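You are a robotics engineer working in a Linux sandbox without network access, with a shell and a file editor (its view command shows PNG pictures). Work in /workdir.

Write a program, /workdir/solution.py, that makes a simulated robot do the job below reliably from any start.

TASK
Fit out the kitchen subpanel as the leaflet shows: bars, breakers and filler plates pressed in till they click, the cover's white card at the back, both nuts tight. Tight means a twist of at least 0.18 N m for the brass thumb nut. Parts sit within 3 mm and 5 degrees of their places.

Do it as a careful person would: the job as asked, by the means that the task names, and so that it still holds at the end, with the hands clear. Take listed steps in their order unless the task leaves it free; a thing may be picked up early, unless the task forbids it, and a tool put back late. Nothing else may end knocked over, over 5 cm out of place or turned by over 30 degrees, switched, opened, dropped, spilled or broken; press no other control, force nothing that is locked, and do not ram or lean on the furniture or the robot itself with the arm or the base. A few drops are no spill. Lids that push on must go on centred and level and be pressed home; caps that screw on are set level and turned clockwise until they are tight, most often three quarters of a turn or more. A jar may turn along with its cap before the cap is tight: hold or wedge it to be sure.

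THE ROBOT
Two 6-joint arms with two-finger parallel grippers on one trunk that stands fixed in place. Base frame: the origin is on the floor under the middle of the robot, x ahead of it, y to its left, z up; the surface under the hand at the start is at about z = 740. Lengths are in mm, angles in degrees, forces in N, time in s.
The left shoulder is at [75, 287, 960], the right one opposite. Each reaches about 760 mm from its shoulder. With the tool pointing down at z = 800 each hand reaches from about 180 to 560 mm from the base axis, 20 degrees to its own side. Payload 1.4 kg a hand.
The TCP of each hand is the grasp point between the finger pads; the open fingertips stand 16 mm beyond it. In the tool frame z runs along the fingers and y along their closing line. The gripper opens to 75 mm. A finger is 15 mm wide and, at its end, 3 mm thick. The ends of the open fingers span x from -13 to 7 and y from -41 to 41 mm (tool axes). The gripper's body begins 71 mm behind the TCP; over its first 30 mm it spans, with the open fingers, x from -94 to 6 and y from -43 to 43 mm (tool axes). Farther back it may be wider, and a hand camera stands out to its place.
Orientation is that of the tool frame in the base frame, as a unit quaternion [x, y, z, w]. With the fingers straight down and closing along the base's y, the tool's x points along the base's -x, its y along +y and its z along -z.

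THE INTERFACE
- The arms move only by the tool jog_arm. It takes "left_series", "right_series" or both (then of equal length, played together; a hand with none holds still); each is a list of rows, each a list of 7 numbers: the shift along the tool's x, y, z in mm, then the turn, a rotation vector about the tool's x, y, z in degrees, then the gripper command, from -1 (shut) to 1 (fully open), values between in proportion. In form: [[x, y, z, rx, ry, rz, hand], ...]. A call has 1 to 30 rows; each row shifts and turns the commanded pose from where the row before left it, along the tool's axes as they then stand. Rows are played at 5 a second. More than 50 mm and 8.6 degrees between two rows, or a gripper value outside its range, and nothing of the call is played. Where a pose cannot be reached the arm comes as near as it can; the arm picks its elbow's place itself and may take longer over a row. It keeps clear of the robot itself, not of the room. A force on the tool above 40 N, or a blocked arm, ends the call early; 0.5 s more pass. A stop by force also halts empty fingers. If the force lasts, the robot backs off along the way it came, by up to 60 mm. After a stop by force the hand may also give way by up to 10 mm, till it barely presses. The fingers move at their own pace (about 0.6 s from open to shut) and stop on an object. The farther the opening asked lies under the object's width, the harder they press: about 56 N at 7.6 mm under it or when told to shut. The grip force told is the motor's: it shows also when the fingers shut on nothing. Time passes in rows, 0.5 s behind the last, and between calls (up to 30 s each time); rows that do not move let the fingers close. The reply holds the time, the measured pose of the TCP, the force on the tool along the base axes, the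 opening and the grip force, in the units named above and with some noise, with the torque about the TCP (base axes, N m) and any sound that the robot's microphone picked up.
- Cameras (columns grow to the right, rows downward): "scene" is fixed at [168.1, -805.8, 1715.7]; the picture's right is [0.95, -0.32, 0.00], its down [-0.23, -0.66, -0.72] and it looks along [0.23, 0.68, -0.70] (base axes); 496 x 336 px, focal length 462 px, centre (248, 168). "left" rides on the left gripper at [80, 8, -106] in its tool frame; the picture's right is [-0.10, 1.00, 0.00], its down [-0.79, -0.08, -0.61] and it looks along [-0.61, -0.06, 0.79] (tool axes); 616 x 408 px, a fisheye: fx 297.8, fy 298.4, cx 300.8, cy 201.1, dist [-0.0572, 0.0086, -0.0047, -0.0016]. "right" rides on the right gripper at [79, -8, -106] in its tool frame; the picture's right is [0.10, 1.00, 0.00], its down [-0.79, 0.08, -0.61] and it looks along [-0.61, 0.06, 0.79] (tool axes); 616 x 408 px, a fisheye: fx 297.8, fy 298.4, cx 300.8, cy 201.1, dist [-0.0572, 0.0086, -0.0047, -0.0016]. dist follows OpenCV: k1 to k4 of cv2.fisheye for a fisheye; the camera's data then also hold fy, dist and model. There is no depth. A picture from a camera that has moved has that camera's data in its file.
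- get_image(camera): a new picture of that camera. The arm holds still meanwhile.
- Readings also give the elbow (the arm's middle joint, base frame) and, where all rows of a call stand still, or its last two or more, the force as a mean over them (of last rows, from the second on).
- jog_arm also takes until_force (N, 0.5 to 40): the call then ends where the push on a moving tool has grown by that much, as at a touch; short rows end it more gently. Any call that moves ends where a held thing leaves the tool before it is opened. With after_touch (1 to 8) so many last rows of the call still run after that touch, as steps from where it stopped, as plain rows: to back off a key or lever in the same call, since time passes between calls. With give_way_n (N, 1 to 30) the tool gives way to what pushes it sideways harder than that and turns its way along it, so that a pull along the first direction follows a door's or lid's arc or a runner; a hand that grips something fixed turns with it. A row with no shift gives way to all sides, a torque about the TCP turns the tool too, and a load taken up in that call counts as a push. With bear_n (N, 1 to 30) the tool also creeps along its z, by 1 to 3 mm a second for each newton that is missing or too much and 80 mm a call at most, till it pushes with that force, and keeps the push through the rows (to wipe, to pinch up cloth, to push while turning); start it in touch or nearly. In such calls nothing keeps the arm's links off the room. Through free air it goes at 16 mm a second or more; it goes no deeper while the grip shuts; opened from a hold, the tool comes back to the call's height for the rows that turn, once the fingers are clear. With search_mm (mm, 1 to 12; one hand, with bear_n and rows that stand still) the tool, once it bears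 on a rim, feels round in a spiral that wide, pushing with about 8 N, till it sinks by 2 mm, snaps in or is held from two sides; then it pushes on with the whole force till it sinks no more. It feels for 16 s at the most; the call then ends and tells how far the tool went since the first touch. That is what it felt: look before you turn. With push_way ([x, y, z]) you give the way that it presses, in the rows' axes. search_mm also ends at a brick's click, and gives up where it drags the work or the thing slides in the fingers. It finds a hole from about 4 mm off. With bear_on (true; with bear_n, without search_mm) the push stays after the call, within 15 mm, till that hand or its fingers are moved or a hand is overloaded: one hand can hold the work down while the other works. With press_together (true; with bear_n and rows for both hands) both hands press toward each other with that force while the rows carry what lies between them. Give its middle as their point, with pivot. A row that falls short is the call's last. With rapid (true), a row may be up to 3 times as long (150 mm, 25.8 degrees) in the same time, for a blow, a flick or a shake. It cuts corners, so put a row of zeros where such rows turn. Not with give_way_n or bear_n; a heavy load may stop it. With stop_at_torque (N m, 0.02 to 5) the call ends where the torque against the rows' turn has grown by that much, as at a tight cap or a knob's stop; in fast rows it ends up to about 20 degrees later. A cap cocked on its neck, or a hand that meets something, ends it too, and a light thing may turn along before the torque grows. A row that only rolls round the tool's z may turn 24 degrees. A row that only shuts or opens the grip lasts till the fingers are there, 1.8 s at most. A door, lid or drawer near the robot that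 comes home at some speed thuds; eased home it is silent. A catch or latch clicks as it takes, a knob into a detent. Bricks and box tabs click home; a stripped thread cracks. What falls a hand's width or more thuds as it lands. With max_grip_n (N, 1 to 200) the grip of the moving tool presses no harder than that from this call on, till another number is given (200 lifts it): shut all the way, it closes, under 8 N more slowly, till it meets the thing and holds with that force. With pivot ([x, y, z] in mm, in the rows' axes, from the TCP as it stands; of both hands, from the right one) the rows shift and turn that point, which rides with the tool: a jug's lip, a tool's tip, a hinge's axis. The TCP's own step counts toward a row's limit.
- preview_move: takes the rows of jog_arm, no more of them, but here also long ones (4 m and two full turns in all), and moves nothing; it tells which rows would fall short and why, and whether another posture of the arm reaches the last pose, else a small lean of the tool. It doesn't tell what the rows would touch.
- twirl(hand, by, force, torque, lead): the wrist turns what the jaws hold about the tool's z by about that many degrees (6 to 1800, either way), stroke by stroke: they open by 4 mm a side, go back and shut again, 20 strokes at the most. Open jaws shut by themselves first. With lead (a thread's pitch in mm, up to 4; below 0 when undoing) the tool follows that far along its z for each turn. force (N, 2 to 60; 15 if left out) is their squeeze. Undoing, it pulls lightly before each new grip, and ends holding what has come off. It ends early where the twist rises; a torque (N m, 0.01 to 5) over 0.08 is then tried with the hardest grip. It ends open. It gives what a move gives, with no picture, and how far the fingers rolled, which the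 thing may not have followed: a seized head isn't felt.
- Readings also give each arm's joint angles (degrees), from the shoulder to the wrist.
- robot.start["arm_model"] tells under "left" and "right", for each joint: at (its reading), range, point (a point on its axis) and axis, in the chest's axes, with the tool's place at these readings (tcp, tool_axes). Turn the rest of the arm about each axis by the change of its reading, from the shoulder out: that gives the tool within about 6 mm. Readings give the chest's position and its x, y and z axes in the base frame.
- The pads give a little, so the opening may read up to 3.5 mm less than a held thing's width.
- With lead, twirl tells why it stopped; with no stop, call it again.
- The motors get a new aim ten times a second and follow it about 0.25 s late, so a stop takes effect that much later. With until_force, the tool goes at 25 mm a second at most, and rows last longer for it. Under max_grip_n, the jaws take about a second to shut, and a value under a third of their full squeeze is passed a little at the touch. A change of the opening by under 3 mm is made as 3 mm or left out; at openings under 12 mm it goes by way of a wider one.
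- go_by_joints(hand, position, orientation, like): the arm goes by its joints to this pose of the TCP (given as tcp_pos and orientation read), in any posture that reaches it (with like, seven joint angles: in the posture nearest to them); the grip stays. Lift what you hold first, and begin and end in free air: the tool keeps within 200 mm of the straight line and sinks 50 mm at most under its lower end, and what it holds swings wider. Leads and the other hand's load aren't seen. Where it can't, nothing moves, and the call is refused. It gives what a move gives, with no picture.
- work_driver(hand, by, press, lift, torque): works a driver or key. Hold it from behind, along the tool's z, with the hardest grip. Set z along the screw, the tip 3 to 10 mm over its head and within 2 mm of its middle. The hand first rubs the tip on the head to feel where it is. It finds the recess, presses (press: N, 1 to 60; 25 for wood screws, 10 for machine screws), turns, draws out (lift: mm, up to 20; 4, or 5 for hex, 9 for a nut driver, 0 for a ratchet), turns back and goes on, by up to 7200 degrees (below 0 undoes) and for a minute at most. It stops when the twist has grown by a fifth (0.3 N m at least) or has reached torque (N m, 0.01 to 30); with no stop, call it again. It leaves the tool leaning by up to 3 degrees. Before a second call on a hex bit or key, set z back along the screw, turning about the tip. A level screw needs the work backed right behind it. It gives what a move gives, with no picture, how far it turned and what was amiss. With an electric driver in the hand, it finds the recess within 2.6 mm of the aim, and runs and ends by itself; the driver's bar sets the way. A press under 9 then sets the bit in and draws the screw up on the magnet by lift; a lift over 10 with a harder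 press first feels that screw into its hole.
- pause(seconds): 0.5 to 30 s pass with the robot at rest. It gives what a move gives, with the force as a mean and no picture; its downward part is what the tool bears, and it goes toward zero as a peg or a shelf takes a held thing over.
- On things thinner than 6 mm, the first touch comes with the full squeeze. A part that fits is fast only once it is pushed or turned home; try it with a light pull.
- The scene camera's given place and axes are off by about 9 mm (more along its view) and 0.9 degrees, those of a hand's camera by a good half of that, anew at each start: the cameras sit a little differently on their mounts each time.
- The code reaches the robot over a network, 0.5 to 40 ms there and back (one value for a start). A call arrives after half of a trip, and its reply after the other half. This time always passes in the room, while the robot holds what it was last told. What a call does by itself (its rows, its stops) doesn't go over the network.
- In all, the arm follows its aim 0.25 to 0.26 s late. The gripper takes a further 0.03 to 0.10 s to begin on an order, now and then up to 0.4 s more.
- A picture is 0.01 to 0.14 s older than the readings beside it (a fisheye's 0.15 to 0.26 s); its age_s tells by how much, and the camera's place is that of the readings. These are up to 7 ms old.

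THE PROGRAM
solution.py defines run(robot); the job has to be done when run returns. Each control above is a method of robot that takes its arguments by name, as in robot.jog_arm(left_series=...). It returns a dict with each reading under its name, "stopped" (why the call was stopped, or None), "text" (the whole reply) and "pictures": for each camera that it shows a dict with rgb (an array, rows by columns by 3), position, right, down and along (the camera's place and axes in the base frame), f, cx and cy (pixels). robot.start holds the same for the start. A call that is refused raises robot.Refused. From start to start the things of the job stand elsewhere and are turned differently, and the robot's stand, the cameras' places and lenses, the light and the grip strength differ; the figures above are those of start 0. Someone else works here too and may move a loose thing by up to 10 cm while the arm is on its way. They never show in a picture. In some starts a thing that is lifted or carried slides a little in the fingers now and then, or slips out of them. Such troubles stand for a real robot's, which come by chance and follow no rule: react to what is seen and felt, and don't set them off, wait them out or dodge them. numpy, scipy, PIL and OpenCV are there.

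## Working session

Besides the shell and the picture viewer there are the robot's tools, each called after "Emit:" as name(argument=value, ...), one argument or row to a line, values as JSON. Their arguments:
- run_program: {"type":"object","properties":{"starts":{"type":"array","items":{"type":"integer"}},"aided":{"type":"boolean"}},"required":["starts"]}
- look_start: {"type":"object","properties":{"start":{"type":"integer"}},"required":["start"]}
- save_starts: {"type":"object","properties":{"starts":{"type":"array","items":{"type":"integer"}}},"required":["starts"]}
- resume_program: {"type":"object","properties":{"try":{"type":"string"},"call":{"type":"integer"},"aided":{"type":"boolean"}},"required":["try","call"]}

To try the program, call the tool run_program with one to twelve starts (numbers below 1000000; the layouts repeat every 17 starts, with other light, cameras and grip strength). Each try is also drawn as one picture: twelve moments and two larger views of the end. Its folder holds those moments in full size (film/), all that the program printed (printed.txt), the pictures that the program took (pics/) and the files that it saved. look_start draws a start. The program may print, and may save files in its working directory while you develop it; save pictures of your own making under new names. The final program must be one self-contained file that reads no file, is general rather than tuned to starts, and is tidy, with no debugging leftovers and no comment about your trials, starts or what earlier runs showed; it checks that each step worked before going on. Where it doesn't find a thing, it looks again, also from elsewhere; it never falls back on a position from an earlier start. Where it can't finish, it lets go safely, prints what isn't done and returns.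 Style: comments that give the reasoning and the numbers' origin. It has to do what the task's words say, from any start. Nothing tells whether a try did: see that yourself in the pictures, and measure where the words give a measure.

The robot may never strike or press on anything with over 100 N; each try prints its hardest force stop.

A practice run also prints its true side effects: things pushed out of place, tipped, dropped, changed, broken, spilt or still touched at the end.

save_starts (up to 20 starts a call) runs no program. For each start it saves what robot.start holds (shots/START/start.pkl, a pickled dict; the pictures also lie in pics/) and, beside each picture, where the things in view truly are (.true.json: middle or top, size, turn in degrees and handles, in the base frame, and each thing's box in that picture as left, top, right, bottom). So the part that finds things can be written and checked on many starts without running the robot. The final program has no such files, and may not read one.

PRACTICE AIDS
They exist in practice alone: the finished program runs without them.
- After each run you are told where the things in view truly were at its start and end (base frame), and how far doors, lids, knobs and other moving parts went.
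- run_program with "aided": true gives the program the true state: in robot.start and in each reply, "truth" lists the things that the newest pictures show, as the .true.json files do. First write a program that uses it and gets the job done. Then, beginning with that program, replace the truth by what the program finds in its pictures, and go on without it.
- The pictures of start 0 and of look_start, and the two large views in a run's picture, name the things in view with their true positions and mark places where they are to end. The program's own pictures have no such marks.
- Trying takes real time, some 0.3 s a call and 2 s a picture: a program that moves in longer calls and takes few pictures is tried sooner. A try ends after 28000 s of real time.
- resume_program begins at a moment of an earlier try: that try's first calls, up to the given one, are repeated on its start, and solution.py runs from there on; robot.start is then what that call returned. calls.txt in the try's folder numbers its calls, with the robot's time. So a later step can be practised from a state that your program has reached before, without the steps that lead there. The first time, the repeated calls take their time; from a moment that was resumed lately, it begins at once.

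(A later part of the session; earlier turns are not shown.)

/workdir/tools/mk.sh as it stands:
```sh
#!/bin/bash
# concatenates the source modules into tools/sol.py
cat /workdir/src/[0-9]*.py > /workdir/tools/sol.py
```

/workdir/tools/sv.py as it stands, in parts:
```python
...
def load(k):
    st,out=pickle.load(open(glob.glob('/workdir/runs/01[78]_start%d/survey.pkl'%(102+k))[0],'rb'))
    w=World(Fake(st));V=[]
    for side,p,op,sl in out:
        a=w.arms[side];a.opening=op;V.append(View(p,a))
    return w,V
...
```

```bash
cd /workdir; for s in 120 122 128; do echo "== $s"; grep -n -B7 -A9 "cover slipped\|didn't get down\|no way to bring a blue" runs/035_start$s/log.txt | cut -c1-175; done
```

```text
== 120
217-INSTALL cover [333 t490 c136] 315MB
218-  plan 0.2s cover [400. 435. 752.] yaw-18 tilt0 left fam1 tilt0>0 skew0 FINAL
219-  take [333 t490 c137]
220-    look 336 l d2.5/0.4  
221-    look 338 l d1.0/0.2  
222-    down [ 0.9  0.7  0.4  0.   0.3 -0.3] [-2.  0.  1.]
223-      ! 342 stopped in row 6 (left hand): the held thing left the tool; the commanded pose is now the measured one 
224: SETBACK [343 t507 c137] the cover slipped out of the fingers
225- RECOVER [344 t508 c137] ['cover']
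226-    follow cover
227-    look 346 l d0.7/0.3 enc:67/171 red:42/19 
228-    look 348 l d1.0/0.2 enc:75/216 neu:48/24 
229-    look 350 l d1.3/0.2  
230-  plan 0.1s cover [410. 434. 753.] yaw-18 tilt0 left fam3 tilt10>10 skew0 FINAL
231-  take [350 t519 c139]
232-    look 352 l d0.7/0.2 enc:68/117 
233-    look 354 l d0.7/0.0  
== 122
351-INSTALL cover [534 t837 c182] 372MB
352-  plan 0.1s cover [507. 450. 753.] yaw94 tilt0 left fam0 tilt10>10 skew0 FINAL
353-  take [534 t837 c182]
354-    look 536 l d0.8/0.3 enc:70/166 red:45/63 red:43/70 
355-    look 538 l d0.9/0.2 enc:49/100 yel:46/27 
356-    down [0.6 0.4 1.2 0.1 0.4 0.3] [-1. -1.  0.]
357-      ! 542 stopped in row 6 (left hand): the held thing left the tool; the commanded pose is now the measured one 
358: SETBACK [543 t851 c183] the cover slipped out of the fingers
359- RECOVER [544 t852 c183] ['cover']
360-    follow cover
361-    look 546 l d0.8/0.1 enc:69/125 red:42/33 red:49/31 
362-    look 548 l d1.7/0.3 enc:75/167 neu:34/16 blu:47/72 red:48/59 
363-    look 550 l d1.4/0.4 enc:78/99 
364-  plan 0.0s cover [501. 454. 754.] yaw95 tilt0 left fam0 tilt10>10 skew0 FINAL
365-  take [550 t862 c186]
366-    look 552 l d1.4/0.1 enc:71/166 red:42/67 
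367-    look 554 l d1.6/0.2 enc:59/111 red:46/31 red:49/31 yel:46/26 
== 128
176-    look 279 l d0.9/0.2 enc:77/199 
177-INSTALL blue breaker [279 t438 c130] 409MB
178-  plan 1.3s blue breaker [ 217. -122.  756.] yaw-180 tilt89 None
179-    look 282 r d0.7/0.3 enc:84/199 neu:47/28 
180-    look 284 r d0.7/0.2 enc:54/93 
181-    look 286 r d0.4/0.2 enc:77/207 
182-   choose True blue breaker [ 217. -122.  756.] yaw-170 tilt91
183: SETBACK [286 t455 c134] no way to bring a blue breaker to its place
184-  plan 1.4s blue breaker [ 217. -122.  756.] yaw-170 tilt91 left fam2 tilt12>0 skew18 [395. 541. 751.] up0.0
185-  take [286 t455 c135]
186-    look 289 l d1.3/0.3 enc:77/205 
187-    look 291 l d1.2/0.2 enc:74/168 bla:48/212 
188-    down [ 0.1  0.5 -0.4 -0.4  0.2  0. ] [-2.  1. -1.]
189-    look 296 l d1.0/0.1 enc:77/204 blu:71/176 hand[ -0.7   1.1   0.8   6.4 -13.4  -0.8]
190-  took True w60.8/57.6 [  0.2  -0.5   3.  -13.1  -4.5  -7. ]
191-  plan 0.2s blue breaker [ 213. -120.  864.] yaw-168 tilt92 left fam-1 tilt11>14 skew0 [502. 416. 749.] up0.0
192-  set_down [296 t476 c138]
--
382-      ! 595  right hand out of reach, approached as far as the arm can: row 1 (row 1: joint 6 at its end (1 is at the shoulder); short by 4.0 mm and 7.0 degrees)
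383-      ! 596  right hand out of reach, approached as far as the arm can: row 1 (row 1: joint 6 at its end (1 is at the shoulder); short by 5.0 mm and 2.0 degrees)
384-      ! 597  right hand out of reach, approached as far as the arm can: row 1 (row 1: joint 6 at its end (1 is at the shoulder); short by 5.0 mm and 7.0 degrees)
385-      ! 598  right hand out of reach, approached as far as the arm can: row 1 (row 1: joint 6 at its end (1 is at the shoulder); short by 5.0 mm and 2.0 degrees)
386-      ! 599  right hand out of reach, approached as far as the arm can: row 1 (row 1: joint 6 at its end (1 is at the shoulder); short by 5.0 mm and 7.0 degrees)
387-      ! 600  right hand out of reach, approached as far as the arm can: row 1 (row 1: joint 6 at its end (1 is at the shoulder); short by 5.0 mm and 2.0 degrees)
388-      ! 601  right hand out of reach, approached as far as the arm can: row 1 (row 1: joint 6 at its end (1 is at the shoulder); short by 5.0 mm and 7.0 degrees)
389: SETBACK [601 t944 c201] the hand didn't get down
390-  plan 0.1s black breaker [ 479. -108.  781.] yaw96 tilt0 right fam0 tilt20>20 skew0 FINAL
391-  take [601 t944 c201]
392-    look 605 r d2.1/0.2  
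393-    look 607 r d0.6/0.2 fil:45/16 
394-    down [-0.5 -0.8  0.4 -0.   0.2  0.1] [ 0. -0.  1.]
395-    look 612 r d1.4/0.3 bla:60/130 hand[ 1.4 -0.6 -0.9 -0.3 -0.8  0.3]
396-  took True w41.9/41.8 [ 1.2  0.5  0.8 -0.2  0.6 -0.3]
397-  plan 0.0s black breaker [ 476. -111.  868.] yaw95 tilt2 right fam-1 tilt20>19 skew0 FINAL
398-  insert [612 t963 c203] tilt19
```

```bash
cd /workdir; tools/mk.sh; cp tools/sol.py solution.py; sed -n 1,40p solution.py; awk 'length>120' solution.py; python3 - <<'E'
import ast,re,collections
src=open('/workdir/solution.py').read();t=ast.parse(src)
names=collections.Counter(re.findall(r'[A-Za-z_]\w*',src))
defs=[n.name for n in ast.walk(t) if isinstance(n,(ast.FunctionDef,ast.ClassDef))]+[x.id for n in ast.walk(t) if isinstance(n,ast.Assign) for g in n.targets for x in ast.walk(g) if isinstance(x,ast.Name)]+[x.attr for n in ast.walk(t) if isinstance(n,ast.Assign) for g in n.targets for x in ast.walk(g) if isinstance(x,ast.Attribute)]+[a.asname or a.name for n in ast.walk(t) if isinstance(n,(ast.Import,ast.ImportFrom)) for a in n.names]
print('unused:',sorted({d for d in defs if names[d]<2}))
for f in ast.walk(t):
    if isinstance(f,ast.FunctionDef):
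        st={x.id for x in ast.walk(f) if isinstance(x,ast.Name) and isinstance(x.ctx,ast.Store)}|{a.arg for a in f.args.args};ld={x.id for x in ast.walk(f) if isinstance(x,ast.Name) and isinstance(x.ctx,ast.Load)}
        if st-ld-{'_','self'}: print(f.name,st-ld-{'_','self'})
E
grep -n -i "open(\|pickle\|truth\|imwrite\|print(\|debug\|todo\|trial[s ]*show\|\bruns\?\b\|\bstarts\?\b.*#\|#.*\bstarts\b\|layout" solution.py | cut -c1-170
```

```text
"""Fits out the kitchen subpanel: bars, breakers, cover, nuts and filler plates, in the leaflet's order.

The motors' readings miss the hand's true place by more than the parts' fits allow, so all rests on the
hand cameras. Models of the parts are laid onto the edges in each picture, and one Kalman filter keeps
the poses of all things together with the errors of both arms. For each part a planner finds a grasp
that suits both where it lies and its seat, or else a chain of regrasps. The part is lined up by sight
and pressed till it is heard to click. After any setback the part is looked for and planned for anew.
"""

import collections
import functools
import itertools
import re

import cv2
import numpy as np
from scipy.spatial import ConvexHull
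from scipy.spatial.transform import Rotation

# ---------------------------------------------------------------------------------------------
# Poses (4 x 4 matrices, mm and degrees; most helpers take stacks of them as well)
# ---------------------------------------------------------------------------------------------

X, Y, Z = 0, 1, 2
TABLE = 740.0  # height of the bench top in the base frame, from the robot's description


def shift(x=0.0, y=0.0, z=0.0):
    x, y, z = np.broadcast_arrays(x, y, z)
    pose = np.tile(np.eye(4), x.shape + (1, 1))
    pose[..., 0, 3], pose[..., 1, 3], pose[..., 2, 3] = x, y, z
    return pose


def turn(axis, degrees):
    angle = np.radians(degrees)
    i, j = (axis + 1) % 3, (axis + 2) % 3
    pose = np.tile(np.eye(4), np.shape(angle) + (1, 1))
    pose[..., i, i] = pose[..., j, j] = np.cos(angle)
    pose[..., j, i] = np.sin(angle)
unused: []
265:# enclosure and the cover x runs from slot 1 to slot 10 and y points to the back (the bus side).
399:BENCH_COLOUR = np.array([0.13, -0.24, 5.0])  # its usual value, where the estimate starts
493:        run = view.project(points + shape.tangents[chosen] @ rotation.T) - pixels
494:        across = unit(run[:, ::-1] * (-1, 1))
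505:        shown &= np.linalg.norm(run, axis=1) * depth / view.focal[0] > 0.3  # not seen end on
1303:            least = 0.5 if len(starts) > 1 else 0.3 if thing.parent is view.arm else 0.38  # a held part lies in shade
1890:    def hop_into_the_open(self):
2154:        print(f"Setback: {setback}")
2362:                    runs = np.cumprod([np.roll(fine, -k) for k in range(len(yaws) - 1)], 0).sum(0)
2363:                    if runs.max() >= shortest:  # an upright hand and a deep grip count too
2364:                        merit = runs.max() - 10 * grasp[Z, Z] - grasp[Z, 3] / 3
2365:                        options.append((merit, arm, np.roll(tools, -runs.argmax(), 0)[:min(runs.max(), 28)]))
2481:        # The fingers' flat front starts 6 mm from the wall and reaches 25 mm below its rim.
2532:        hop = Router(self, thing, failures).hop_into_the_open()
2575:def run(robot):
2580:    print("Not done: " + ", ".join(seat.name for seat in missing) if missing else "The subpanel is fitted out.")
```

```bash
cd /workdir; grep -h -o "#.*" src/[1-3]*.py src/40*.py src/50*.py src/60*.py src/80*.py | grep -v "^# ---" | cut -c1-130
```

```text
# Poses (4 x 4 matrices, mm and degrees; most helpers take stacks of them as well)
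# height of the bench top in the base frame, from the robot's description
# the tool pointing straight down and closing along the base's y
# The arms' geometry, as robot.start["arm_model"] gives it (its third joint never moves)
# The arm is straight at an elbow angle of -76, but from about -58 on it sways and misreads its force.
# Shapes: unions of convex solids, used for drawing expected edges and for clearance checks
# so that the polygon's mean radius is the circle's
# in batches, which keeps the arrays small
# The kit's parts, measured in hand-camera pictures. Each frame has z up from the foot; in the
# enclosure and the cover x runs from slot 1 to slot 10 and y points to the back (the bus side).
# one stud stands here, the other opposite
# height of the enclosure's wall
# thickness of the carrier's board
# heights of their faces; a breaker's handle stands above it
# outside, the walls mirror the bench
# a hole, drawn as a patch of unknown colour
# The middles of the carrier's cells for breakers; the first is the double breaker's.
# A finger's cross-sections in the tool frame (z, x from, x to, y from, y to; y from its pad),
# measured in side views of one hand by the other: a wedge whose back slopes away from the camera.
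# the camera's stalk
# its body
# its lens
# the trunk's top, which both arms stand on
# Pictures
# A colour is told by ln(red / green), ln(blue / green) and ln(brightness), less the bench top's,
# which takes out the camera's tint and exposure. These are the materials' means, measured so.
# its usual value, where the estimate starts
# in pixels
# shade is lit by the wood, so it is darker and warmer
# gloss and print wash a colour out
# Student's t
# steel glints, or mirrors what it stands on
# the image circle
# Rays just beside the edge tell whether it shows; those 2 px off, whether another edge blurs it.
# not seen end on
# told by shading alone
# Pixels across the edge for each mm of shift and radian of turn round the body's middle.
# grain gives slopes up to 4
# in reach of the hand's shadow
# Blur swells or shrinks a whole outline by about 0.2 mm, which looks like a shift along the line of sight.
# The points of one edge share its error (0.2 px, and 0.2 mm in the model), so an edge counts as two.
# What is known: one Kalman filter over the arms' errors and the poses of all things
# no pose until it is found
# where it sat in the hand at the first look
# its weight also tips it across the pads
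# The arms
# The motors' readings miss the true joint angles by an offset, by play in the gears and by sag under
# gravity; the arm's base and the hand are a little off too. The sizes of these errors come from
# fitting this model to camera poses seen in pictures, which it then gives to 1 mm and 0.2 degrees.
# degrees
# degrees for each N m
# kg, rough: they only scale the sag
# of the joints, N m to the radian, measured by pushing on the bench
# N; what slips from a hard grip is shot across the bench, so parts are carried lightly
# the camera's place in the tool frame, from the robot's description
# where the last row was meant to end
# a part clicks in, or is pulled out
# the fingers then shut, unless they catch it again
# still rows, since pictures are a quarter second old
# A jolt as the fingers meet or leave a part may stop them once.
# as it is, and as it has been told to become
# Free space
# margins, mm: the least for fingers, what they should have, and that for all else
# Grasps
# turns that lay the tool's closing line along an axis
# the fingers come down this much wider than the part: twice their error of aim, and as much again
# Fillers and nuts also get a shallow grip, since nothing else lets the hand lean when they lie upside down.
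# The cover hangs from one knob. Only pads that close along its length bear its weight's torque without creeping.
# arrays; the tool's pose is in the part's frame
# Routes: a part may have to be set down and taken anew, to change hands or to be turned
# grasp is how the part will sit in the hand, approach how the hand comes to it; they differ if it is taken askew.
# no tool leans farther than 70 degrees: its body would be on the bench
# degrees by which the elbow is too straight to be steady
# its present grasp comes last
# The present grasp is measured, so it needs less of a margin. Setting down, its fingers may even meet the
# ground first, which lets the part drop a few mm.
# A filler held a little too deep can be let go just short of home and pressed in with the fingertips.
# what lies on its side might roll off the panel
# the bench ends near the robot, and what is dropped may roll
# should it tumble there, it would be hard to find
# the hand's room is looked at only along promising chains
# it is set down upright, or lying as it does now
# The hand then opens to 50 mm and sinks till its lower finger is down, or nearly: the end may fall a bit.
```

Emit:
run_program(
  starts=[1702,1703,1704,1705,1706,1709,1710,1711,1712,1714],
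)

```text
start 1702: the program ran to its end; ended at 1406 s after 778 calls; force stops 0; side effects: none; picture: runs/036_start1702/film.png
truly, at the start (base frame, mm): subpanel enclosure middle [364.0, 197.0, 775.0], turned -120.0 degrees; subpanel cover middle [369.0, 555.0, 753.0], turned 75.0 degrees; black double breaker middle [292.0, -32.0, 782.0], turned -89.0 degrees; red single breaker middle [402.0, -20.0, 782.0], turned -89.0 degrees; red single breaker middle [295.0, -155.0, 782.0], turned -89.0 degrees; yellow single breaker middle [404.0, -125.0, 782.0], turned -89.0 degrees; blue single breaker middle [210.0, -90.0, 753.0], turned -179.0 degrees; green single breaker middle [403.0, -72.0, 782.0], turned -89.0 degrees; blue single breaker middle [296.0, -210.0, 782.0], turned -89.0 degrees; white neutral bar middle [478.0, -69.0, 761.0], turned -89.0 degrees; green ground bar middle [520.0, -175.0, 761.0], turned -89.0 degrees; white filler plate middle [397.0, -173.0, 756.0], turned -89.0 degrees; white filler plate middle [398.0, -223.0, 756.0], turned -89.0 degrees; brass thumb nut middle [474.0, -211.0, 757.0], turned -89.0 degrees; brass thumb nut middle [517.0, -7.0, 757.0], turned 57.0 degrees; breaker carrier middle [389.0, -118.0, 748.0], turned -89.0 degrees
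truly, at the end (base frame, mm): subpanel enclosure middle [364.0, 197.0, 775.0], turned -120.0 degrees; subpanel cover middle [364.0, 198.0, 808.0], turned -120.0 degrees; black double breaker middle [402.0, 263.0, 782.0], turned -120.0 degrees; red single breaker middle [378.0, 222.0, 782.0], turned -120.0 degrees; red single breaker middle [388.0, 238.0, 782.0], turned -120.0 degrees; yellow single breaker middle [369.0, 205.0, 782.0], turned -120.0 degrees; blue single breaker middle [331.0, 139.0, 782.0], turned -120.0 degrees; green single breaker middle [340.0, 156.0, 782.0], turned -120.0 degrees; blue single breaker middle [350.0, 172.0, 782.0], turned -120.0 degrees; white filler plate middle [359.0, 190.0, 799.0], turned 60.0 degrees; white filler plate middle [321.0, 124.0, 799.0], turned -120.0 degrees; brass thumb nut middle [377.0, 60.0, 805.0], turned -70.0 degrees; brass thumb nut middle [351.0, 334.0, 805.0], turned -136.0 degrees; breaker carrier middle [389.0, -118.0, 748.0], turned -89.0 degrees
Setback: the green breaker slipped out of the fingers
Setback: the green breaker slipped out of the fingers
Setback: the yellow breaker slipped out of the fingers
The subpanel is fitted out.

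start 1703: the program ran to its end; ended at 1694 s after 1003 calls; force stops 0; side effects: none; picture: runs/036_start1703/film.png
truly, at the start (base frame, mm): subpanel enclosure middle [484.0, 159.0, 775.0], turned -163.0 degrees; subpanel cover middle [493.0, 462.0, 753.0], turned 94.0 degrees; black double breaker middle [395.0, -127.0, 782.0], turned -90.0 degrees; red single breaker middle [484.0, -42.0, 749.0], turned -54.0 degrees; red single breaker middle [395.0, -250.0, 782.0], turned -90.0 degrees; yellow single breaker middle [505.0, -223.0, 782.0], turned -90.0 degrees; blue single breaker middle [395.0, -195.0, 782.0], turned -90.0 degrees; green single breaker middle [505.0, -170.0, 782.0], turned -90.0 degrees; blue single breaker middle [395.0, -305.0, 782.0], turned -90.0 degrees; white neutral bar middle [580.0, -168.0, 761.0], turned -90.0 degrees; green ground bar middle [676.0, -286.0, 748.0], turned -62.0 degrees; white filler plate middle [497.0, -270.0, 756.0], turned -90.0 degrees; white filler plate middle [497.0, -320.0, 756.0], turned -90.0 degrees; brass thumb nut middle [600.0, -285.0, 757.0], turned 58.0 degrees; brass thumb nut middle [623.0, -80.0, 752.0], turned -91.0 degrees; breaker carrier middle [490.0, -215.0, 748.0], turned -90.0 degrees
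truly, at the end (base frame, mm): subpanel enclosure middle [484.0, 159.0, 775.0], turned -163.0 degrees; subpanel cover middle [483.0, 158.0, 808.0], turned -163.0 degrees; black double breaker middle [557.0, 181.0, 782.0], turned -163.0 degrees; red single breaker middle [511.0, 167.0, 782.0], turned -163.0 degrees; red single breaker middle [530.0, 173.0, 782.0], turned -162.0 degrees; yellow single breaker middle [493.0, 162.0, 782.0], turned -163.0 degrees; blue single breaker middle [421.0, 139.0, 782.0], turned -162.0 degrees; green single breaker middle [439.0, 145.0, 782.0], turned -162.0 degrees; blue single breaker middle [457.0, 151.0, 782.0], turned -162.0 degrees; white filler plate middle [474.0, 155.0, 799.0], turned -162.0 degrees; white filler plate middle [402.0, 133.0, 799.0], turned -163.0 degrees; brass thumb nut middle [400.0, 50.0, 805.0], turned -48.0 degrees; brass thumb nut middle [568.0, 268.0, 805.0], turned -143.0 degrees; breaker carrier middle [490.0, -215.0, 748.0], turned -90.0 degrees
Setback: the blue breaker slipped out of the fingers
Setback: the black breaker isn't where it was
Setback: the nut isn't where it was
The subpanel is fitted out.

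start 1704: the program ran to its end; ended at 3000 s after 2338 calls; force stops 0; side effects: none; picture: runs/036_start1704/film.png
truly, at the start (base frame, mm): subpanel enclosure middle [471.0, 130.0, 775.0], turned 8.0 degrees; subpanel cover middle [487.0, 421.0, 753.0], turned 11.0 degrees; black double breaker middle [324.0, -109.0, 765.0], turned 179.0 degrees; red single breaker middle [495.0, -59.0, 753.0], turned 89.0 degrees; red single breaker middle [393.0, -252.0, 782.0], turned -91.0 degrees; yellow single breaker middle [504.0, -226.0, 782.0], turned -91.0 degrees; blue single breaker middle [394.0, -197.0, 782.0], turned -91.0 degrees; green single breaker middle [504.0, -173.0, 782.0], turned -91.0 degrees; blue single breaker middle [393.0, -307.0, 782.0], turned -91.0 degrees; white neutral bar middle [579.0, -173.0, 761.0], turned -91.0 degrees; green ground bar middle [653.0, -250.0, 755.0], turned -115.0 degrees; white filler plate middle [495.0, -273.0, 756.0], turned -91.0 degrees; white filler plate middle [495.0, -323.0, 756.0], turned -91.0 degrees; brass thumb nut middle [571.0, -314.0, 757.0], turned -91.0 degrees; brass thumb nut middle [637.0, -31.0, 748.0], turned 71.0 degrees; breaker carrier middle [489.0, -218.0, 748.0], turned -91.0 degrees
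truly, at the end (base frame, mm): subpanel enclosure middle [471.0, 130.0, 775.0], turned 8.0 degrees; subpanel cover middle [487.0, 421.0, 753.0], turned 11.0 degrees; black double breaker middle [395.0, 120.0, 782.0], turned 6.0 degrees; red single breaker middle [424.0, 124.0, 782.0], turned 7.0 degrees; red single breaker middle [443.0, 126.0, 782.0], turned 7.0 degrees; yellow single breaker middle [461.0, 129.0, 782.0], turned 7.0 degrees; blue single breaker middle [499.0, 134.0, 782.0], turned 7.0 degrees; green single breaker middle [518.0, 136.0, 782.0], turned 7.0 degrees; blue single breaker middle [463.0, 273.0, 774.0], turned 86.0 degrees; white neutral bar middle [462.0, 196.0, 756.0], turned 7.0 degrees; green ground bar middle [479.0, 65.0, 756.0], turned 7.0 degrees; white filler plate middle [565.0, -277.0, 756.0], turned -90.0 degrees; white filler plate middle [495.0, -324.0, 756.0], turned -90.0 degrees; brass thumb nut middle [571.0, -315.0, 757.0], turned -90.0 degrees; brass thumb nut middle [637.0, -31.0, 748.0], turned 71.0 degrees; breaker carrier middle [488.0, -219.0, 748.0], turned -90.0 degrees
solution.py:1412: RuntimeWarning: invalid value encountered in scalar divide
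  merits = [trial.match + gain / most + upright * (pose[Z, Z] > 0.95)
Setback: it doesn't go home
Setback: it doesn't go home
Setback: it doesn't go home
Setback: it doesn't go home
Setback: it doesn't go home
Setback: it doesn't go home
Setback: it doesn't go home
Setback: it doesn't go home
Setback: it doesn't go home
Setback: it doesn't go home
Setback: it doesn't go home
Setback: it doesn't go home
Setback: it doesn't go home
Setback: it doesn't go home
Setback: it doesn't go home
Setback: it doesn't go home
Setback: it doesn't go home
Setback: it doesn't go home
Not done: blue breaker, cover, nut, nut, filler, filler

start 1705: the program ran to its end; ended at 1279 s after 763 calls; force stops 0; side effects: none; picture: runs/036_start1705/film.png
truly, at the start (base frame, mm): subpanel enclosure middle [364.0, 141.0, 775.0], turned -82.0 degrees; subpanel cover middle [406.0, 430.0, 753.0], turned -176.0 degrees; black double breaker middle [295.0, -77.0, 782.0], turned -90.0 degrees; red single breaker middle [405.0, -67.0, 782.0], turned -90.0 degrees; red single breaker middle [295.0, -200.0, 782.0], turned -90.0 degrees; yellow single breaker middle [405.0, -173.0, 782.0], turned -90.0 degrees; blue single breaker middle [295.0, -145.0, 782.0], turned -90.0 degrees; green single breaker middle [405.0, -120.0, 782.0], turned -90.0 degrees; blue single breaker middle [295.0, -255.0, 782.0], turned -90.0 degrees; white neutral bar middle [480.0, -118.0, 761.0], turned -90.0 degrees; green ground bar middle [555.0, -204.0, 755.0], turned -63.0 degrees; white filler plate middle [397.0, -220.0, 756.0], turned -90.0 degrees; white filler plate middle [397.0, -270.0, 756.0], turned -90.0 degrees; brass thumb nut middle [474.0, -241.0, 757.0], turned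 -116.0 degrees; brass thumb nut middle [540.0, -18.0, 748.0], turned -45.0 degrees; breaker carrier middle [390.0, -165.0, 748.0], turned -90.0 degrees
truly, at the end (base frame, mm): subpanel enclosure middle [364.0, 141.0, 775.0], turned -82.0 degrees; subpanel cover middle [364.0, 142.0, 808.0], turned -82.0 degrees; black double breaker middle [353.0, 217.0, 782.0], turned -82.0 degrees; red single breaker middle [357.0, 188.0, 782.0], turned -82.0 degrees; red single breaker middle [360.0, 170.0, 782.0], turned -82.0 degrees; yellow single breaker middle [363.0, 151.0, 782.0], turned -82.0 degrees; blue single breaker middle [368.0, 113.0, 782.0], turned -82.0 degrees; green single breaker middle [371.0, 94.0, 782.0], turned -82.0 degrees; blue single breaker middle [374.0, 76.0, 782.0], turned -82.0 degrees; white filler plate middle [365.0, 133.0, 799.0], turned 98.0 degrees; white filler plate middle [376.0, 58.0, 799.0], turned -82.0 degrees; brass thumb nut middle [460.0, 42.0, 805.0], turned -78.0 degrees; brass thumb nut middle [269.0, 241.0, 805.0], turned 60.0 degrees; breaker carrier middle [390.0, -165.0, 748.0], turned -90.0 degrees
Setback: it doesn't go home
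The subpanel is fitted out.

start 1706: the program ran to its end; ended at 1160 s after 669 calls; force stops 0; side effects: none; picture: runs/036_start1706/film.png
truly, at the start (base frame, mm): subpanel enclosure middle [366.0, 122.0, 775.0], turned -85.0 degrees; subpanel cover middle [438.0, 499.0, 753.0], turned -78.0 degrees; black double breaker middle [295.0, -77.0, 782.0], turned -90.0 degrees; red single breaker middle [405.0, -67.0, 782.0], turned -90.0 degrees; red single breaker middle [295.0, -200.0, 782.0], turned -90.0 degrees; yellow single breaker middle [405.0, -173.0, 782.0], turned -90.0 degrees; blue single breaker middle [295.0, -145.0, 782.0], turned -90.0 degrees; green single breaker middle [405.0, -120.0, 782.0], turned -90.0 degrees; blue single breaker middle [295.0, -255.0, 782.0], turned -90.0 degrees; white neutral bar middle [480.0, -118.0, 761.0], turned -90.0 degrees; green ground bar middle [578.0, -203.0, 748.0], turned 96.0 degrees; white filler plate middle [375.0, -222.0, 756.0], turned -176.0 degrees; white filler plate middle [397.0, -270.0, 756.0], turned -90.0 degrees; brass thumb nut middle [451.0, -257.0, 757.0], turned -23.0 degrees; brass thumb nut middle [527.0, -20.0, 753.0], turned 177.0 degrees; breaker carrier middle [390.0, -165.0, 748.0], turned -90.0 degrees
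truly, at the end (base frame, mm): subpanel enclosure middle [366.0, 122.0, 775.0], turned -85.0 degrees; subpanel cover middle [366.0, 123.0, 808.0], turned -85.0 degrees; black double breaker middle [360.0, 198.0, 782.0], turned -86.0 degrees; red single breaker middle [362.0, 169.0, 782.0], turned -85.0 degrees; red single breaker middle [364.0, 150.0, 782.0], turned -85.0 degrees; yellow single breaker middle [366.0, 131.0, 782.0], turned -85.0 degrees; blue single breaker middle [369.0, 93.0, 782.0], turned -85.0 degrees; green single breaker middle [370.0, 75.0, 782.0], turned -85.0 degrees; blue single breaker middle [372.0, 56.0, 782.0], turned -85.0 degrees; white filler plate middle [367.0, 113.0, 799.0], turned -85.0 degrees; white filler plate middle [373.0, 38.0, 799.0], turned 95.0 degrees; brass thumb nut middle [456.0, 17.0, 805.0], turned -145.0 degrees; brass thumb nut middle [277.0, 227.0, 805.0], turned -12.0 degrees; breaker carrier middle [390.0, -165.0, 748.0], turned -90.0 degrees
The subpanel is fitted out.

start 1709: the program ran to its end; ended at 1621 s after 988 calls; force stops 0; side effects: none; picture: runs/036_start1709/film.png
truly, at the start (base frame, mm): subpanel enclosure middle [408.0, 201.0, 775.0], turned 110.0 degrees; subpanel cover middle [367.0, 568.0, 753.0], turned -75.0 degrees; black double breaker middle [221.0, -18.0, 765.0], turned 180.0 degrees; red single breaker middle [405.0, -17.0, 782.0], turned -90.0 degrees; red single breaker middle [295.0, -150.0, 782.0], turned -90.0 degrees; yellow single breaker middle [405.0, -123.0, 782.0], turned -90.0 degrees; blue single breaker middle [228.0, -122.0, 757.0], turned 180.0 degrees; green single breaker middle [405.0, -70.0, 782.0], turned -90.0 degrees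; blue single breaker middle [295.0, -205.0, 782.0], turned -90.0 degrees; white neutral bar middle [480.0, -68.0, 761.0], turned -90.0 degrees; green ground bar middle [520.0, -175.0, 761.0], turned -90.0 degrees; white filler plate middle [397.0, -170.0, 756.0], turned -90.0 degrees; white filler plate middle [397.0, -220.0, 756.0], turned -90.0 degrees; brass thumb nut middle [462.0, -185.0, 757.0], turned 66.0 degrees; brass thumb nut middle [523.0, -30.0, 757.0], turned -90.0 degrees; breaker carrier middle [390.0, -115.0, 748.0], turned -90.0 degrees
truly, at the end (base frame, mm): subpanel enclosure middle [408.0, 201.0, 775.0], turned 110.0 degrees; subpanel cover middle [407.0, 202.0, 808.0], turned 110.0 degrees; black double breaker middle [434.0, 130.0, 782.0], turned 110.0 degrees; red single breaker middle [418.0, 174.0, 782.0], turned 111.0 degrees; red single breaker middle [424.0, 156.0, 782.0], turned 110.0 degrees; yellow single breaker middle [411.0, 192.0, 782.0], turned 111.0 degrees; blue single breaker middle [385.0, 263.0, 782.0], turned 110.0 degrees; green single breaker middle [391.0, 246.0, 782.0], turned 111.0 degrees; blue single breaker middle [398.0, 228.0, 782.0], turned 110.0 degrees; white filler plate middle [404.0, 211.0, 799.0], turned -70.0 degrees; white filler plate middle [378.0, 282.0, 799.0], turned -69.0 degrees; brass thumb nut middle [294.0, 279.0, 805.0], turned 115.0 degrees; brass thumb nut middle [521.0, 123.0, 805.0], turned -91.0 degrees; breaker carrier middle [390.0, -115.0, 748.0], turned -90.0 degrees
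Setback: the ground bar slipped out of the fingers
Setback: the ground bar isn't where it was
Setback: it doesn't go home
Setback: the nut slipped out of the fingers
The subpanel is fitted out.

start 1710: the program ran to its end; ended at 1216 s after 729 calls; force stops 0; side effects: none; picture: runs/036_start1710/film.png
truly, at the start (base frame, mm): subpanel enclosure middle [441.0, 292.0, 775.0], turned 24.0 degrees; subpanel cover middle [463.0, 626.0, 753.0], turned 97.0 degrees; black double breaker middle [345.0, 73.0, 782.0], turned -90.0 degrees; red single breaker middle [455.0, 83.0, 782.0], turned -90.0 degrees; red single breaker middle [345.0, -50.0, 782.0], turned -90.0 degrees; yellow single breaker middle [455.0, -23.0, 782.0], turned -90.0 degrees; blue single breaker middle [345.0, 5.0, 782.0], turned -90.0 degrees; green single breaker middle [455.0, 30.0, 782.0], turned -90.0 degrees; blue single breaker middle [345.0, -105.0, 782.0], turned -90.0 degrees; white neutral bar middle [530.0, 32.0, 761.0], turned -90.0 degrees; green ground bar middle [632.0, -57.0, 751.0], turned 52.0 degrees; white filler plate middle [447.0, -70.0, 756.0], turned -90.0 degrees; white filler plate middle [464.0, -125.0, 756.0], turned -99.0 degrees; brass thumb nut middle [523.0, -110.0, 757.0], turned -90.0 degrees; brass thumb nut middle [613.0, 112.0, 748.0], turned -174.0 degrees; breaker carrier middle [440.0, -15.0, 748.0], turned -90.0 degrees
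truly, at the end (base frame, mm): subpanel enclosure middle [441.0, 292.0, 775.0], turned 24.0 degrees; subpanel cover middle [443.0, 292.0, 808.0], turned 24.0 degrees; black double breaker middle [372.0, 262.0, 782.0], turned 25.0 degrees; red single breaker middle [398.0, 273.0, 782.0], turned 23.0 degrees; red single breaker middle [415.0, 281.0, 782.0], turned 23.0 degrees; yellow single breaker middle [433.0, 289.0, 782.0], turned 23.0 degrees; blue single breaker middle [468.0, 304.0, 782.0], turned 24.0 degrees; green single breaker middle [485.0, 311.0, 782.0], turned 23.0 degrees; blue single breaker middle [502.0, 319.0, 782.0], turned 23.0 degrees; white filler plate middle [451.0, 296.0, 798.0], turned 24.0 degrees; white filler plate middle [521.0, 326.0, 799.0], turned 24.0 degrees; brass thumb nut middle [512.0, 410.0, 805.0], turned -9.0 degrees; brass thumb nut middle [371.0, 174.0, 805.0], turned -129.0 degrees
Setback: the cover slipped out of the fingers
The subpanel is fitted out.

start 1711: the program ran to its end; ended at 1322 s after 780 calls; force stops 0; side effects: none; picture: runs/036_start1711/film.png
truly, at the start (base frame, mm): subpanel enclosure middle [424.0, 195.0, 775.0], turned -91.0 degrees; subpanel cover middle [458.0, 480.0, 753.0], turned -4.0 degrees; black double breaker middle [345.0, -27.0, 782.0], turned -90.0 degrees; red single breaker middle [419.0, 28.0, 773.0], turned -100.0 degrees; red single breaker middle [345.0, -150.0, 782.0], turned -90.0 degrees; yellow single breaker middle [455.0, -123.0, 782.0], turned -90.0 degrees; blue single breaker middle [284.0, -90.0, 758.0], turned 180.0 degrees; green single breaker middle [455.0, -70.0, 782.0], turned -90.0 degrees; blue single breaker middle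 [345.0, -205.0, 782.0], turned -90.0 degrees; white neutral bar middle [530.0, -68.0, 761.0], turned -90.0 degrees; green ground bar middle [611.0, -194.0, 755.0], turned -178.0 degrees; white filler plate middle [447.0, -170.0, 756.0], turned -90.0 degrees; white filler plate middle [447.0, -220.0, 756.0], turned -90.0 degrees; brass thumb nut middle [523.0, -210.0, 757.0], turned -90.0 degrees; breaker carrier middle [440.0, -115.0, 748.0], turned -90.0 degrees
truly, at the end (base frame, mm): subpanel enclosure middle [424.0, 195.0, 775.0], turned -91.0 degrees; subpanel cover middle [423.0, 194.0, 808.0], turned -91.0 degrees; black double breaker middle [425.0, 271.0, 782.0], turned -92.0 degrees; red single breaker middle [425.0, 243.0, 782.0], turned -91.0 degrees; red single breaker middle [424.0, 224.0, 782.0], turned -92.0 degrees; yellow single breaker middle [424.0, 205.0, 782.0], turned -91.0 degrees; blue single breaker middle [423.0, 167.0, 782.0], turned -91.0 degrees; green single breaker middle [423.0, 148.0, 782.0], turned -92.0 degrees; blue single breaker middle [422.0, 129.0, 782.0], turned -92.0 degrees; white filler plate middle [423.0, 185.0, 799.0], turned -91.0 degrees; white filler plate middle [421.0, 109.0, 799.0], turned -90.0 degrees; brass thumb nut middle [501.0, 82.0, 805.0], turned -25.0 degrees; brass thumb nut middle [346.0, 309.0, 805.0], turned -5.0 degrees; breaker carrier middle [440.0, -115.0, 748.0], turned -90.0 degrees
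Setback: the filler isn't where it was
The subpanel is fitted out.

start 1712: the program ran to its end; ended at 1389 s after 845 calls; force stops 0; side effects: none; picture: runs/036_start1712/film.png
truly, at the start (base frame, mm): subpanel enclosure middle [460.0, 303.0, 775.0], turned 95.0 degrees; subpanel cover middle [454.0, 630.0, 753.0], turned 168.0 degrees; black double breaker middle [279.0, 108.0, 767.0], turned 180.0 degrees; red single breaker middle [455.0, 83.0, 782.0], turned -90.0 degrees; red single breaker middle [345.0, -50.0, 782.0], turned -90.0 degrees; yellow single breaker middle [455.0, -23.0, 782.0], turned -90.0 degrees; blue single breaker middle [345.0, 5.0, 782.0], turned -90.0 degrees; green single breaker middle [455.0, 30.0, 782.0], turned -90.0 degrees; blue single breaker middle [345.0, -105.0, 782.0], turned -90.0 degrees; white neutral bar middle [530.0, 32.0, 761.0], turned -90.0 degrees; green ground bar middle [622.0, -48.0, 753.0], turned -33.0 degrees; white filler plate middle [447.0, -70.0, 756.0], turned -90.0 degrees; white filler plate middle [471.0, -119.0, 756.0], turned 54.0 degrees; brass thumb nut middle [523.0, -110.0, 757.0], turned -90.0 degrees; brass thumb nut middle [573.0, 70.0, 757.0], turned -90.0 degrees; breaker carrier middle [440.0, -15.0, 748.0], turned -90.0 degrees
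truly, at the end (base frame, mm): subpanel enclosure middle [460.0, 303.0, 775.0], turned 95.0 degrees; subpanel cover middle [459.0, 302.0, 808.0], turned 95.0 degrees; black double breaker middle [466.0, 227.0, 782.0], turned 95.0 degrees; red single breaker middle [462.0, 274.0, 782.0], turned 95.0 degrees; red single breaker middle [464.0, 255.0, 782.0], turned 95.0 degrees; yellow single breaker middle [460.0, 293.0, 782.0], turned 95.0 degrees; blue single breaker middle [454.0, 369.0, 782.0], turned 95.0 degrees; green single breaker middle [456.0, 350.0, 782.0], turned 96.0 degrees; blue single breaker middle [457.0, 331.0, 782.0], turned 94.0 degrees; white filler plate middle [458.0, 311.0, 799.0], turned 95.0 degrees; white filler plate middle [452.0, 387.0, 799.0], turned 95.0 degrees; brass thumb nut middle [371.0, 408.0, 805.0], turned -179.0 degrees; brass thumb nut middle [549.0, 198.0, 805.0], turned -80.0 degrees
Setback: the nut isn't where it was
Setback: it doesn't go home
The subpanel is fitted out.

start 1714: the program ran to its end; ended at 1599 s after 960 calls; force stops 0; side effects: none; picture: runs/036_start1714/film.png
truly, at the start (base frame, mm): subpanel enclosure middle [460.0, 316.0, 775.0], turned 178.0 degrees; subpanel cover middle [461.0, 609.0, 753.0], turned 8.0 degrees; black double breaker middle [347.0, 140.0, 764.0], turned 119.0 degrees; red single breaker middle [461.0, 161.0, 773.0], turned -112.0 degrees; red single breaker middle [395.0, -50.0, 782.0], turned -90.0 degrees; yellow single breaker middle [505.0, -23.0, 782.0], turned -90.0 degrees; blue single breaker middle [322.0, 51.0, 756.0], turned 180.0 degrees; green single breaker middle [505.0, 30.0, 782.0], turned -90.0 degrees; blue single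 breaker middle [395.0, -105.0, 782.0], turned -90.0 degrees; white neutral bar middle [580.0, 52.0, 757.0], turned -89.0 degrees; green ground bar middle [634.0, -89.0, 757.0], turned 114.0 degrees; white filler plate middle [497.0, -70.0, 756.0], turned -90.0 degrees; white filler plate middle [497.0, -120.0, 756.0], turned -90.0 degrees; brass thumb nut middle [573.0, -110.0, 757.0], turned -90.0 degrees; brass thumb nut middle [664.0, 163.0, 748.0], turned 40.0 degrees; breaker carrier middle [490.0, -15.0, 748.0], turned -90.0 degrees
truly, at the end (base frame, mm): subpanel enclosure middle [460.0, 316.0, 775.0], turned 178.0 degrees; subpanel cover middle [461.0, 315.0, 808.0], turned 178.0 degrees; black double breaker middle [536.0, 314.0, 782.0], turned 179.0 degrees; red single breaker middle [488.0, 315.0, 782.0], turned 179.0 degrees; red single breaker middle [507.0, 314.0, 782.0], turned 179.0 degrees; yellow single breaker middle [469.0, 316.0, 782.0], turned 178.0 degrees; blue single breaker middle [393.0, 318.0, 782.0], turned 178.0 degrees; green single breaker middle [412.0, 317.0, 782.0], turned 179.0 degrees; blue single breaker middle [431.0, 317.0, 782.0], turned 180.0 degrees; white filler plate middle [451.0, 315.0, 799.0], turned -1.0 degrees; white filler plate middle [375.0, 318.0, 799.0], turned 178.0 degrees; brass thumb nut middle [345.0, 239.0, 805.0], turned 104.0 degrees; brass thumb nut middle [574.0, 392.0, 805.0], turned -14.0 degrees
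Setback: the nut isn't where it was
The subpanel is fitted out.
```

```bash
cd /workdir; cp solution.py v/solution_run036.py; cmp solution.py tools/sol.py && echo same
ls runs/036_start1704 | head; ls runs/036_start1704/pics | wc -l; head -5 runs/036_start1704/calls.txt | cut -c1-250; sed -n '560,566p' runs/036_start1704/calls.txt | cut -c1-250; cat runs/036_start1704/printed.txt | head -5
```

```text
same
calls.txt
film
film.png
pics
printed.txt
solution.py
1704
1 2.4 s jog_arm
2 5.0 s jog_arm
3 5.0 s get_image
4 8.8 s jog_arm
5 8.8 s get_image
560 994.4 s get_image
561 996.2 s jog_arm
562 997.3 s jog_arm
563 999.0 s jog_arm
564 1000.9 s jog_arm
565 1000.9 s get_image
566 1006.7 s jog_arm
solution.py:1412: RuntimeWarning: invalid value encountered in scalar divide
  merits = [trial.match + gain / most + upright * (pose[Z, Z] > 0.95)
Setback: it doesn't go home
Setback: it doesn't go home
Setback: it doesn't go home
```

View /workdir/runs/036_start1704/film.png

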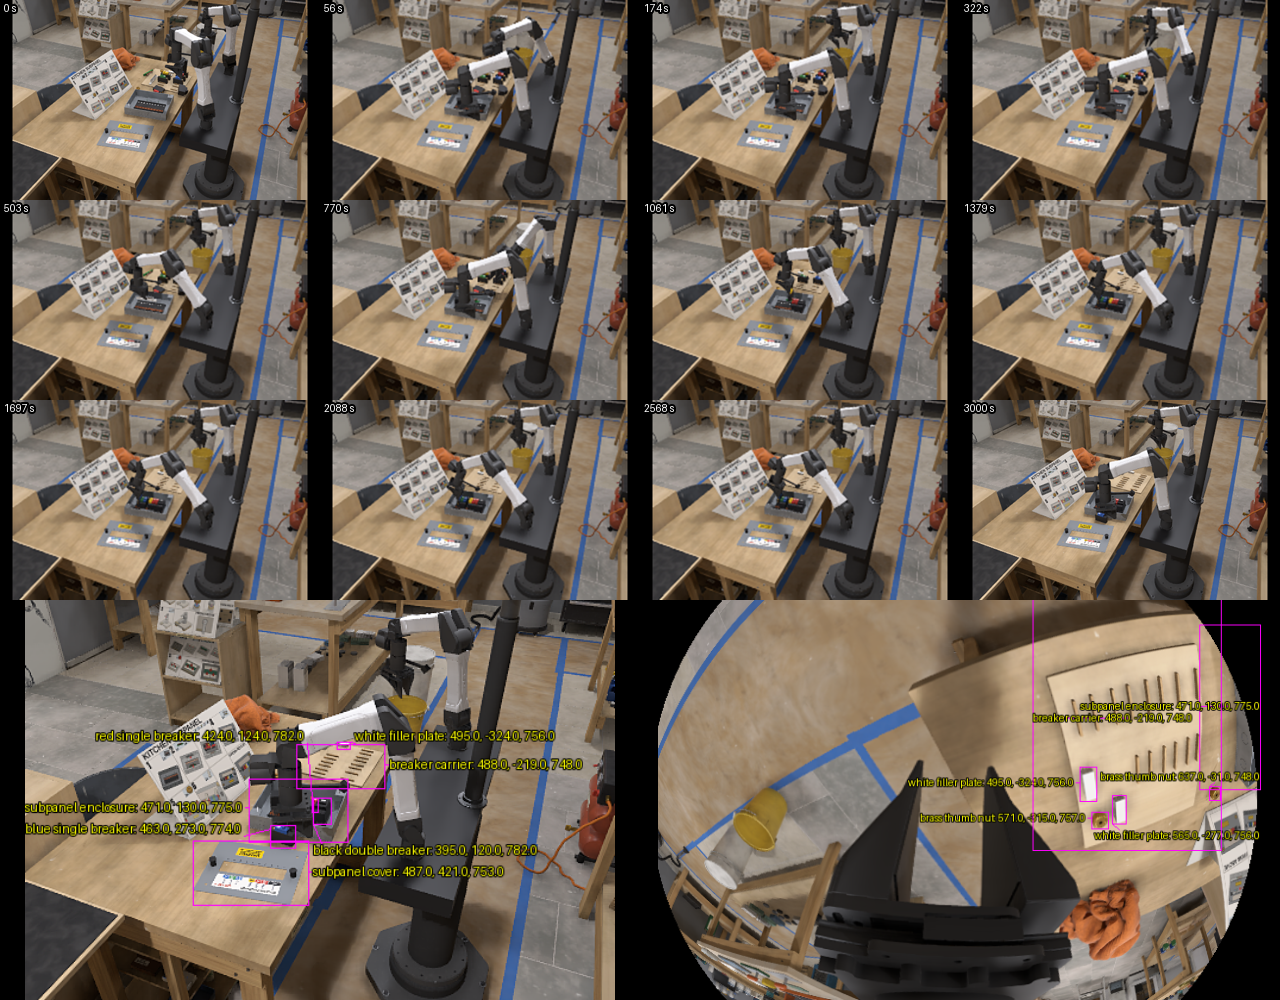

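```bash
cd /workdir/runs/036_start1704; python3 - <<'E'
import glob,json,cv2,numpy as np
calls=[(int(l.split()[0]),float(l.split()[1])) for l in open('calls.txt') if 'get_image' in l]
fs=sorted([f for f in glob.glob('pics/*.json') if '/000_' not in f],key=lambda f:int(f.split('/')[-1].split('_')[0]))
print(len(calls),len(fs))
rows=[]
for k,((n,t),f) in enumerate(zip(calls,fs)):
    p=json.load(open(f));rows.append((k,n,t,np.round(p['position']),f))
for r in rows:
    if 930<r[2]<1130: print(r[0],r[1],r[2],r[3],r[4][5:])
E
```

```text
849 849
189 515 932.0 [305. -38. 995.] 558_right.json
190 517 934.4 [303. -35. 905.] 560_right.json
191 524 942.4 [304. -39. 972.] 567_right.json
192 527 951.5 [382.  59. 960.] 570_left.json
193 529 953.2 [386.  60. 926.] 573_left.json
194 534 960.8 [384.  62. 995.] 578_left.json
195 536 965.3 [344. 120. 998.] 580_left.json
196 538 967.1 [345. 122. 975.] 582_left.json
197 541 970.0 [345. 122. 924.] 585_left.json
198 543 971.5 [341. 122. 919.] 587_left.json
199 545 973.0 [341. 120. 917.] 589_left.json
200 547 974.6 [340. 119. 912.] 591_left.json
201 549 976.9 [342. 119. 900.] 593_left.json
202 555 985.5 [342. 119. 956.] 599_left.json
203 558 992.5 [ 403. -232.  956.] 602_right.json
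204 560 994.4 [ 406. -231.  931.] 604_right.json
205 565 1000.9 [ 406. -236.  969.] 609_right.json
206 567 1006.7 [456. -98. 974.] 612_right.json
207 569 1008.9 [ 456. -100.  889.] 614_right.json
208 571 1010.6 [ 456. -101.  888.] 616_right.json
209 573 1012.5 [ 457. -101.  882.] 618_right.json
210 581 1021.9 [ 461. -106.  964.] 626_right.json
211 583 1028.5 [ 421. -184. 1018.] 628_right.json
212 585 1031.7 [ 378. -289. 1022.] 630_right.json
213 587 1035.1 [ 451. -381. 1025.] 632_right.json
214 590 1044.6 [306. -96. 970.] 635_left.json
215 592 1046.5 [306. -99. 934.] 637_left.json
216 594 1048.0 [ 299. -100.  926.] 639_left.json
217 599 1054.5 [ 303. -100. 1009.] 644_left.json
218 601 1057.5 [363. 126. 999.] 646_left.json
219 603 1059.3 [362. 121. 974.] 648_left.json
220 606 1062.1 [361. 121. 922.] 652_left.json
221 608 1063.6 [360. 122. 918.] 654_left.json
222 610 1066.2 [360. 122. 900.] 656_left.json
223 616 1074.8 [362. 122. 954.] 662_left.json
224 618 1079.2 [391. -74. 926.] 664_left.json
225 620 1081.0 [395. -80. 902.] 666_left.json
226 622 1082.2 [398. -80. 895.] 668_left.json
227 629 1090.7 [384. -59. 953.] 675_left.json
228 632 1096.6 [362. 119. 960.] 678_left.json
229 634 1098.2 [363. 118. 941.] 680_left.json
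230 636 1100.7 [358. 119. 885.] 682_left.json
231 638 1102.8 [360. 118. 881.] 684_left.json
232 640 1104.3 [361. 119. 875.] 686_left.json
233 642 1107.2 [362. 119. 862.] 688_left.json
234 648 1115.8 [364. 118. 918.] 694_left.json
235 651 1123.3 [ 408. -182.  956.] 698_right.json
236 653 1124.9 [ 405. -180.  933.] 700_right.json
```

```bash
cd /workdir; cmp solution.py v/solution_run036.py && echo same; wc -l solution.py; python3 -m py_compile solution.py && echo compiles; ls runs/036_start1704; cat runs/036_start1704/printed.txt | tail -60
```

```text
same
2580 solution.py
compiles
calls.txt
film
film.png
pics
printed.txt
solution.py
solution.py:1412: RuntimeWarning: invalid value encountered in scalar divide
  merits = [trial.match + gain / most + upright * (pose[Z, Z] > 0.95)
Setback: it doesn't go home
Setback: it doesn't go home
Setback: it doesn't go home
Setback: it doesn't go home
Setback: it doesn't go home
Setback: it doesn't go home
Setback: it doesn't go home
Setback: it doesn't go home
Setback: it doesn't go home
Setback: it doesn't go home
Setback: it doesn't go home
Setback: it doesn't go home
Setback: it doesn't go home
Setback: it doesn't go home
Setback: it doesn't go home
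Setback: it doesn't go home
Setback: it doesn't go home
Setback: it doesn't go home
Not done: blue breaker, cover, nut, nut, filler, filler
```

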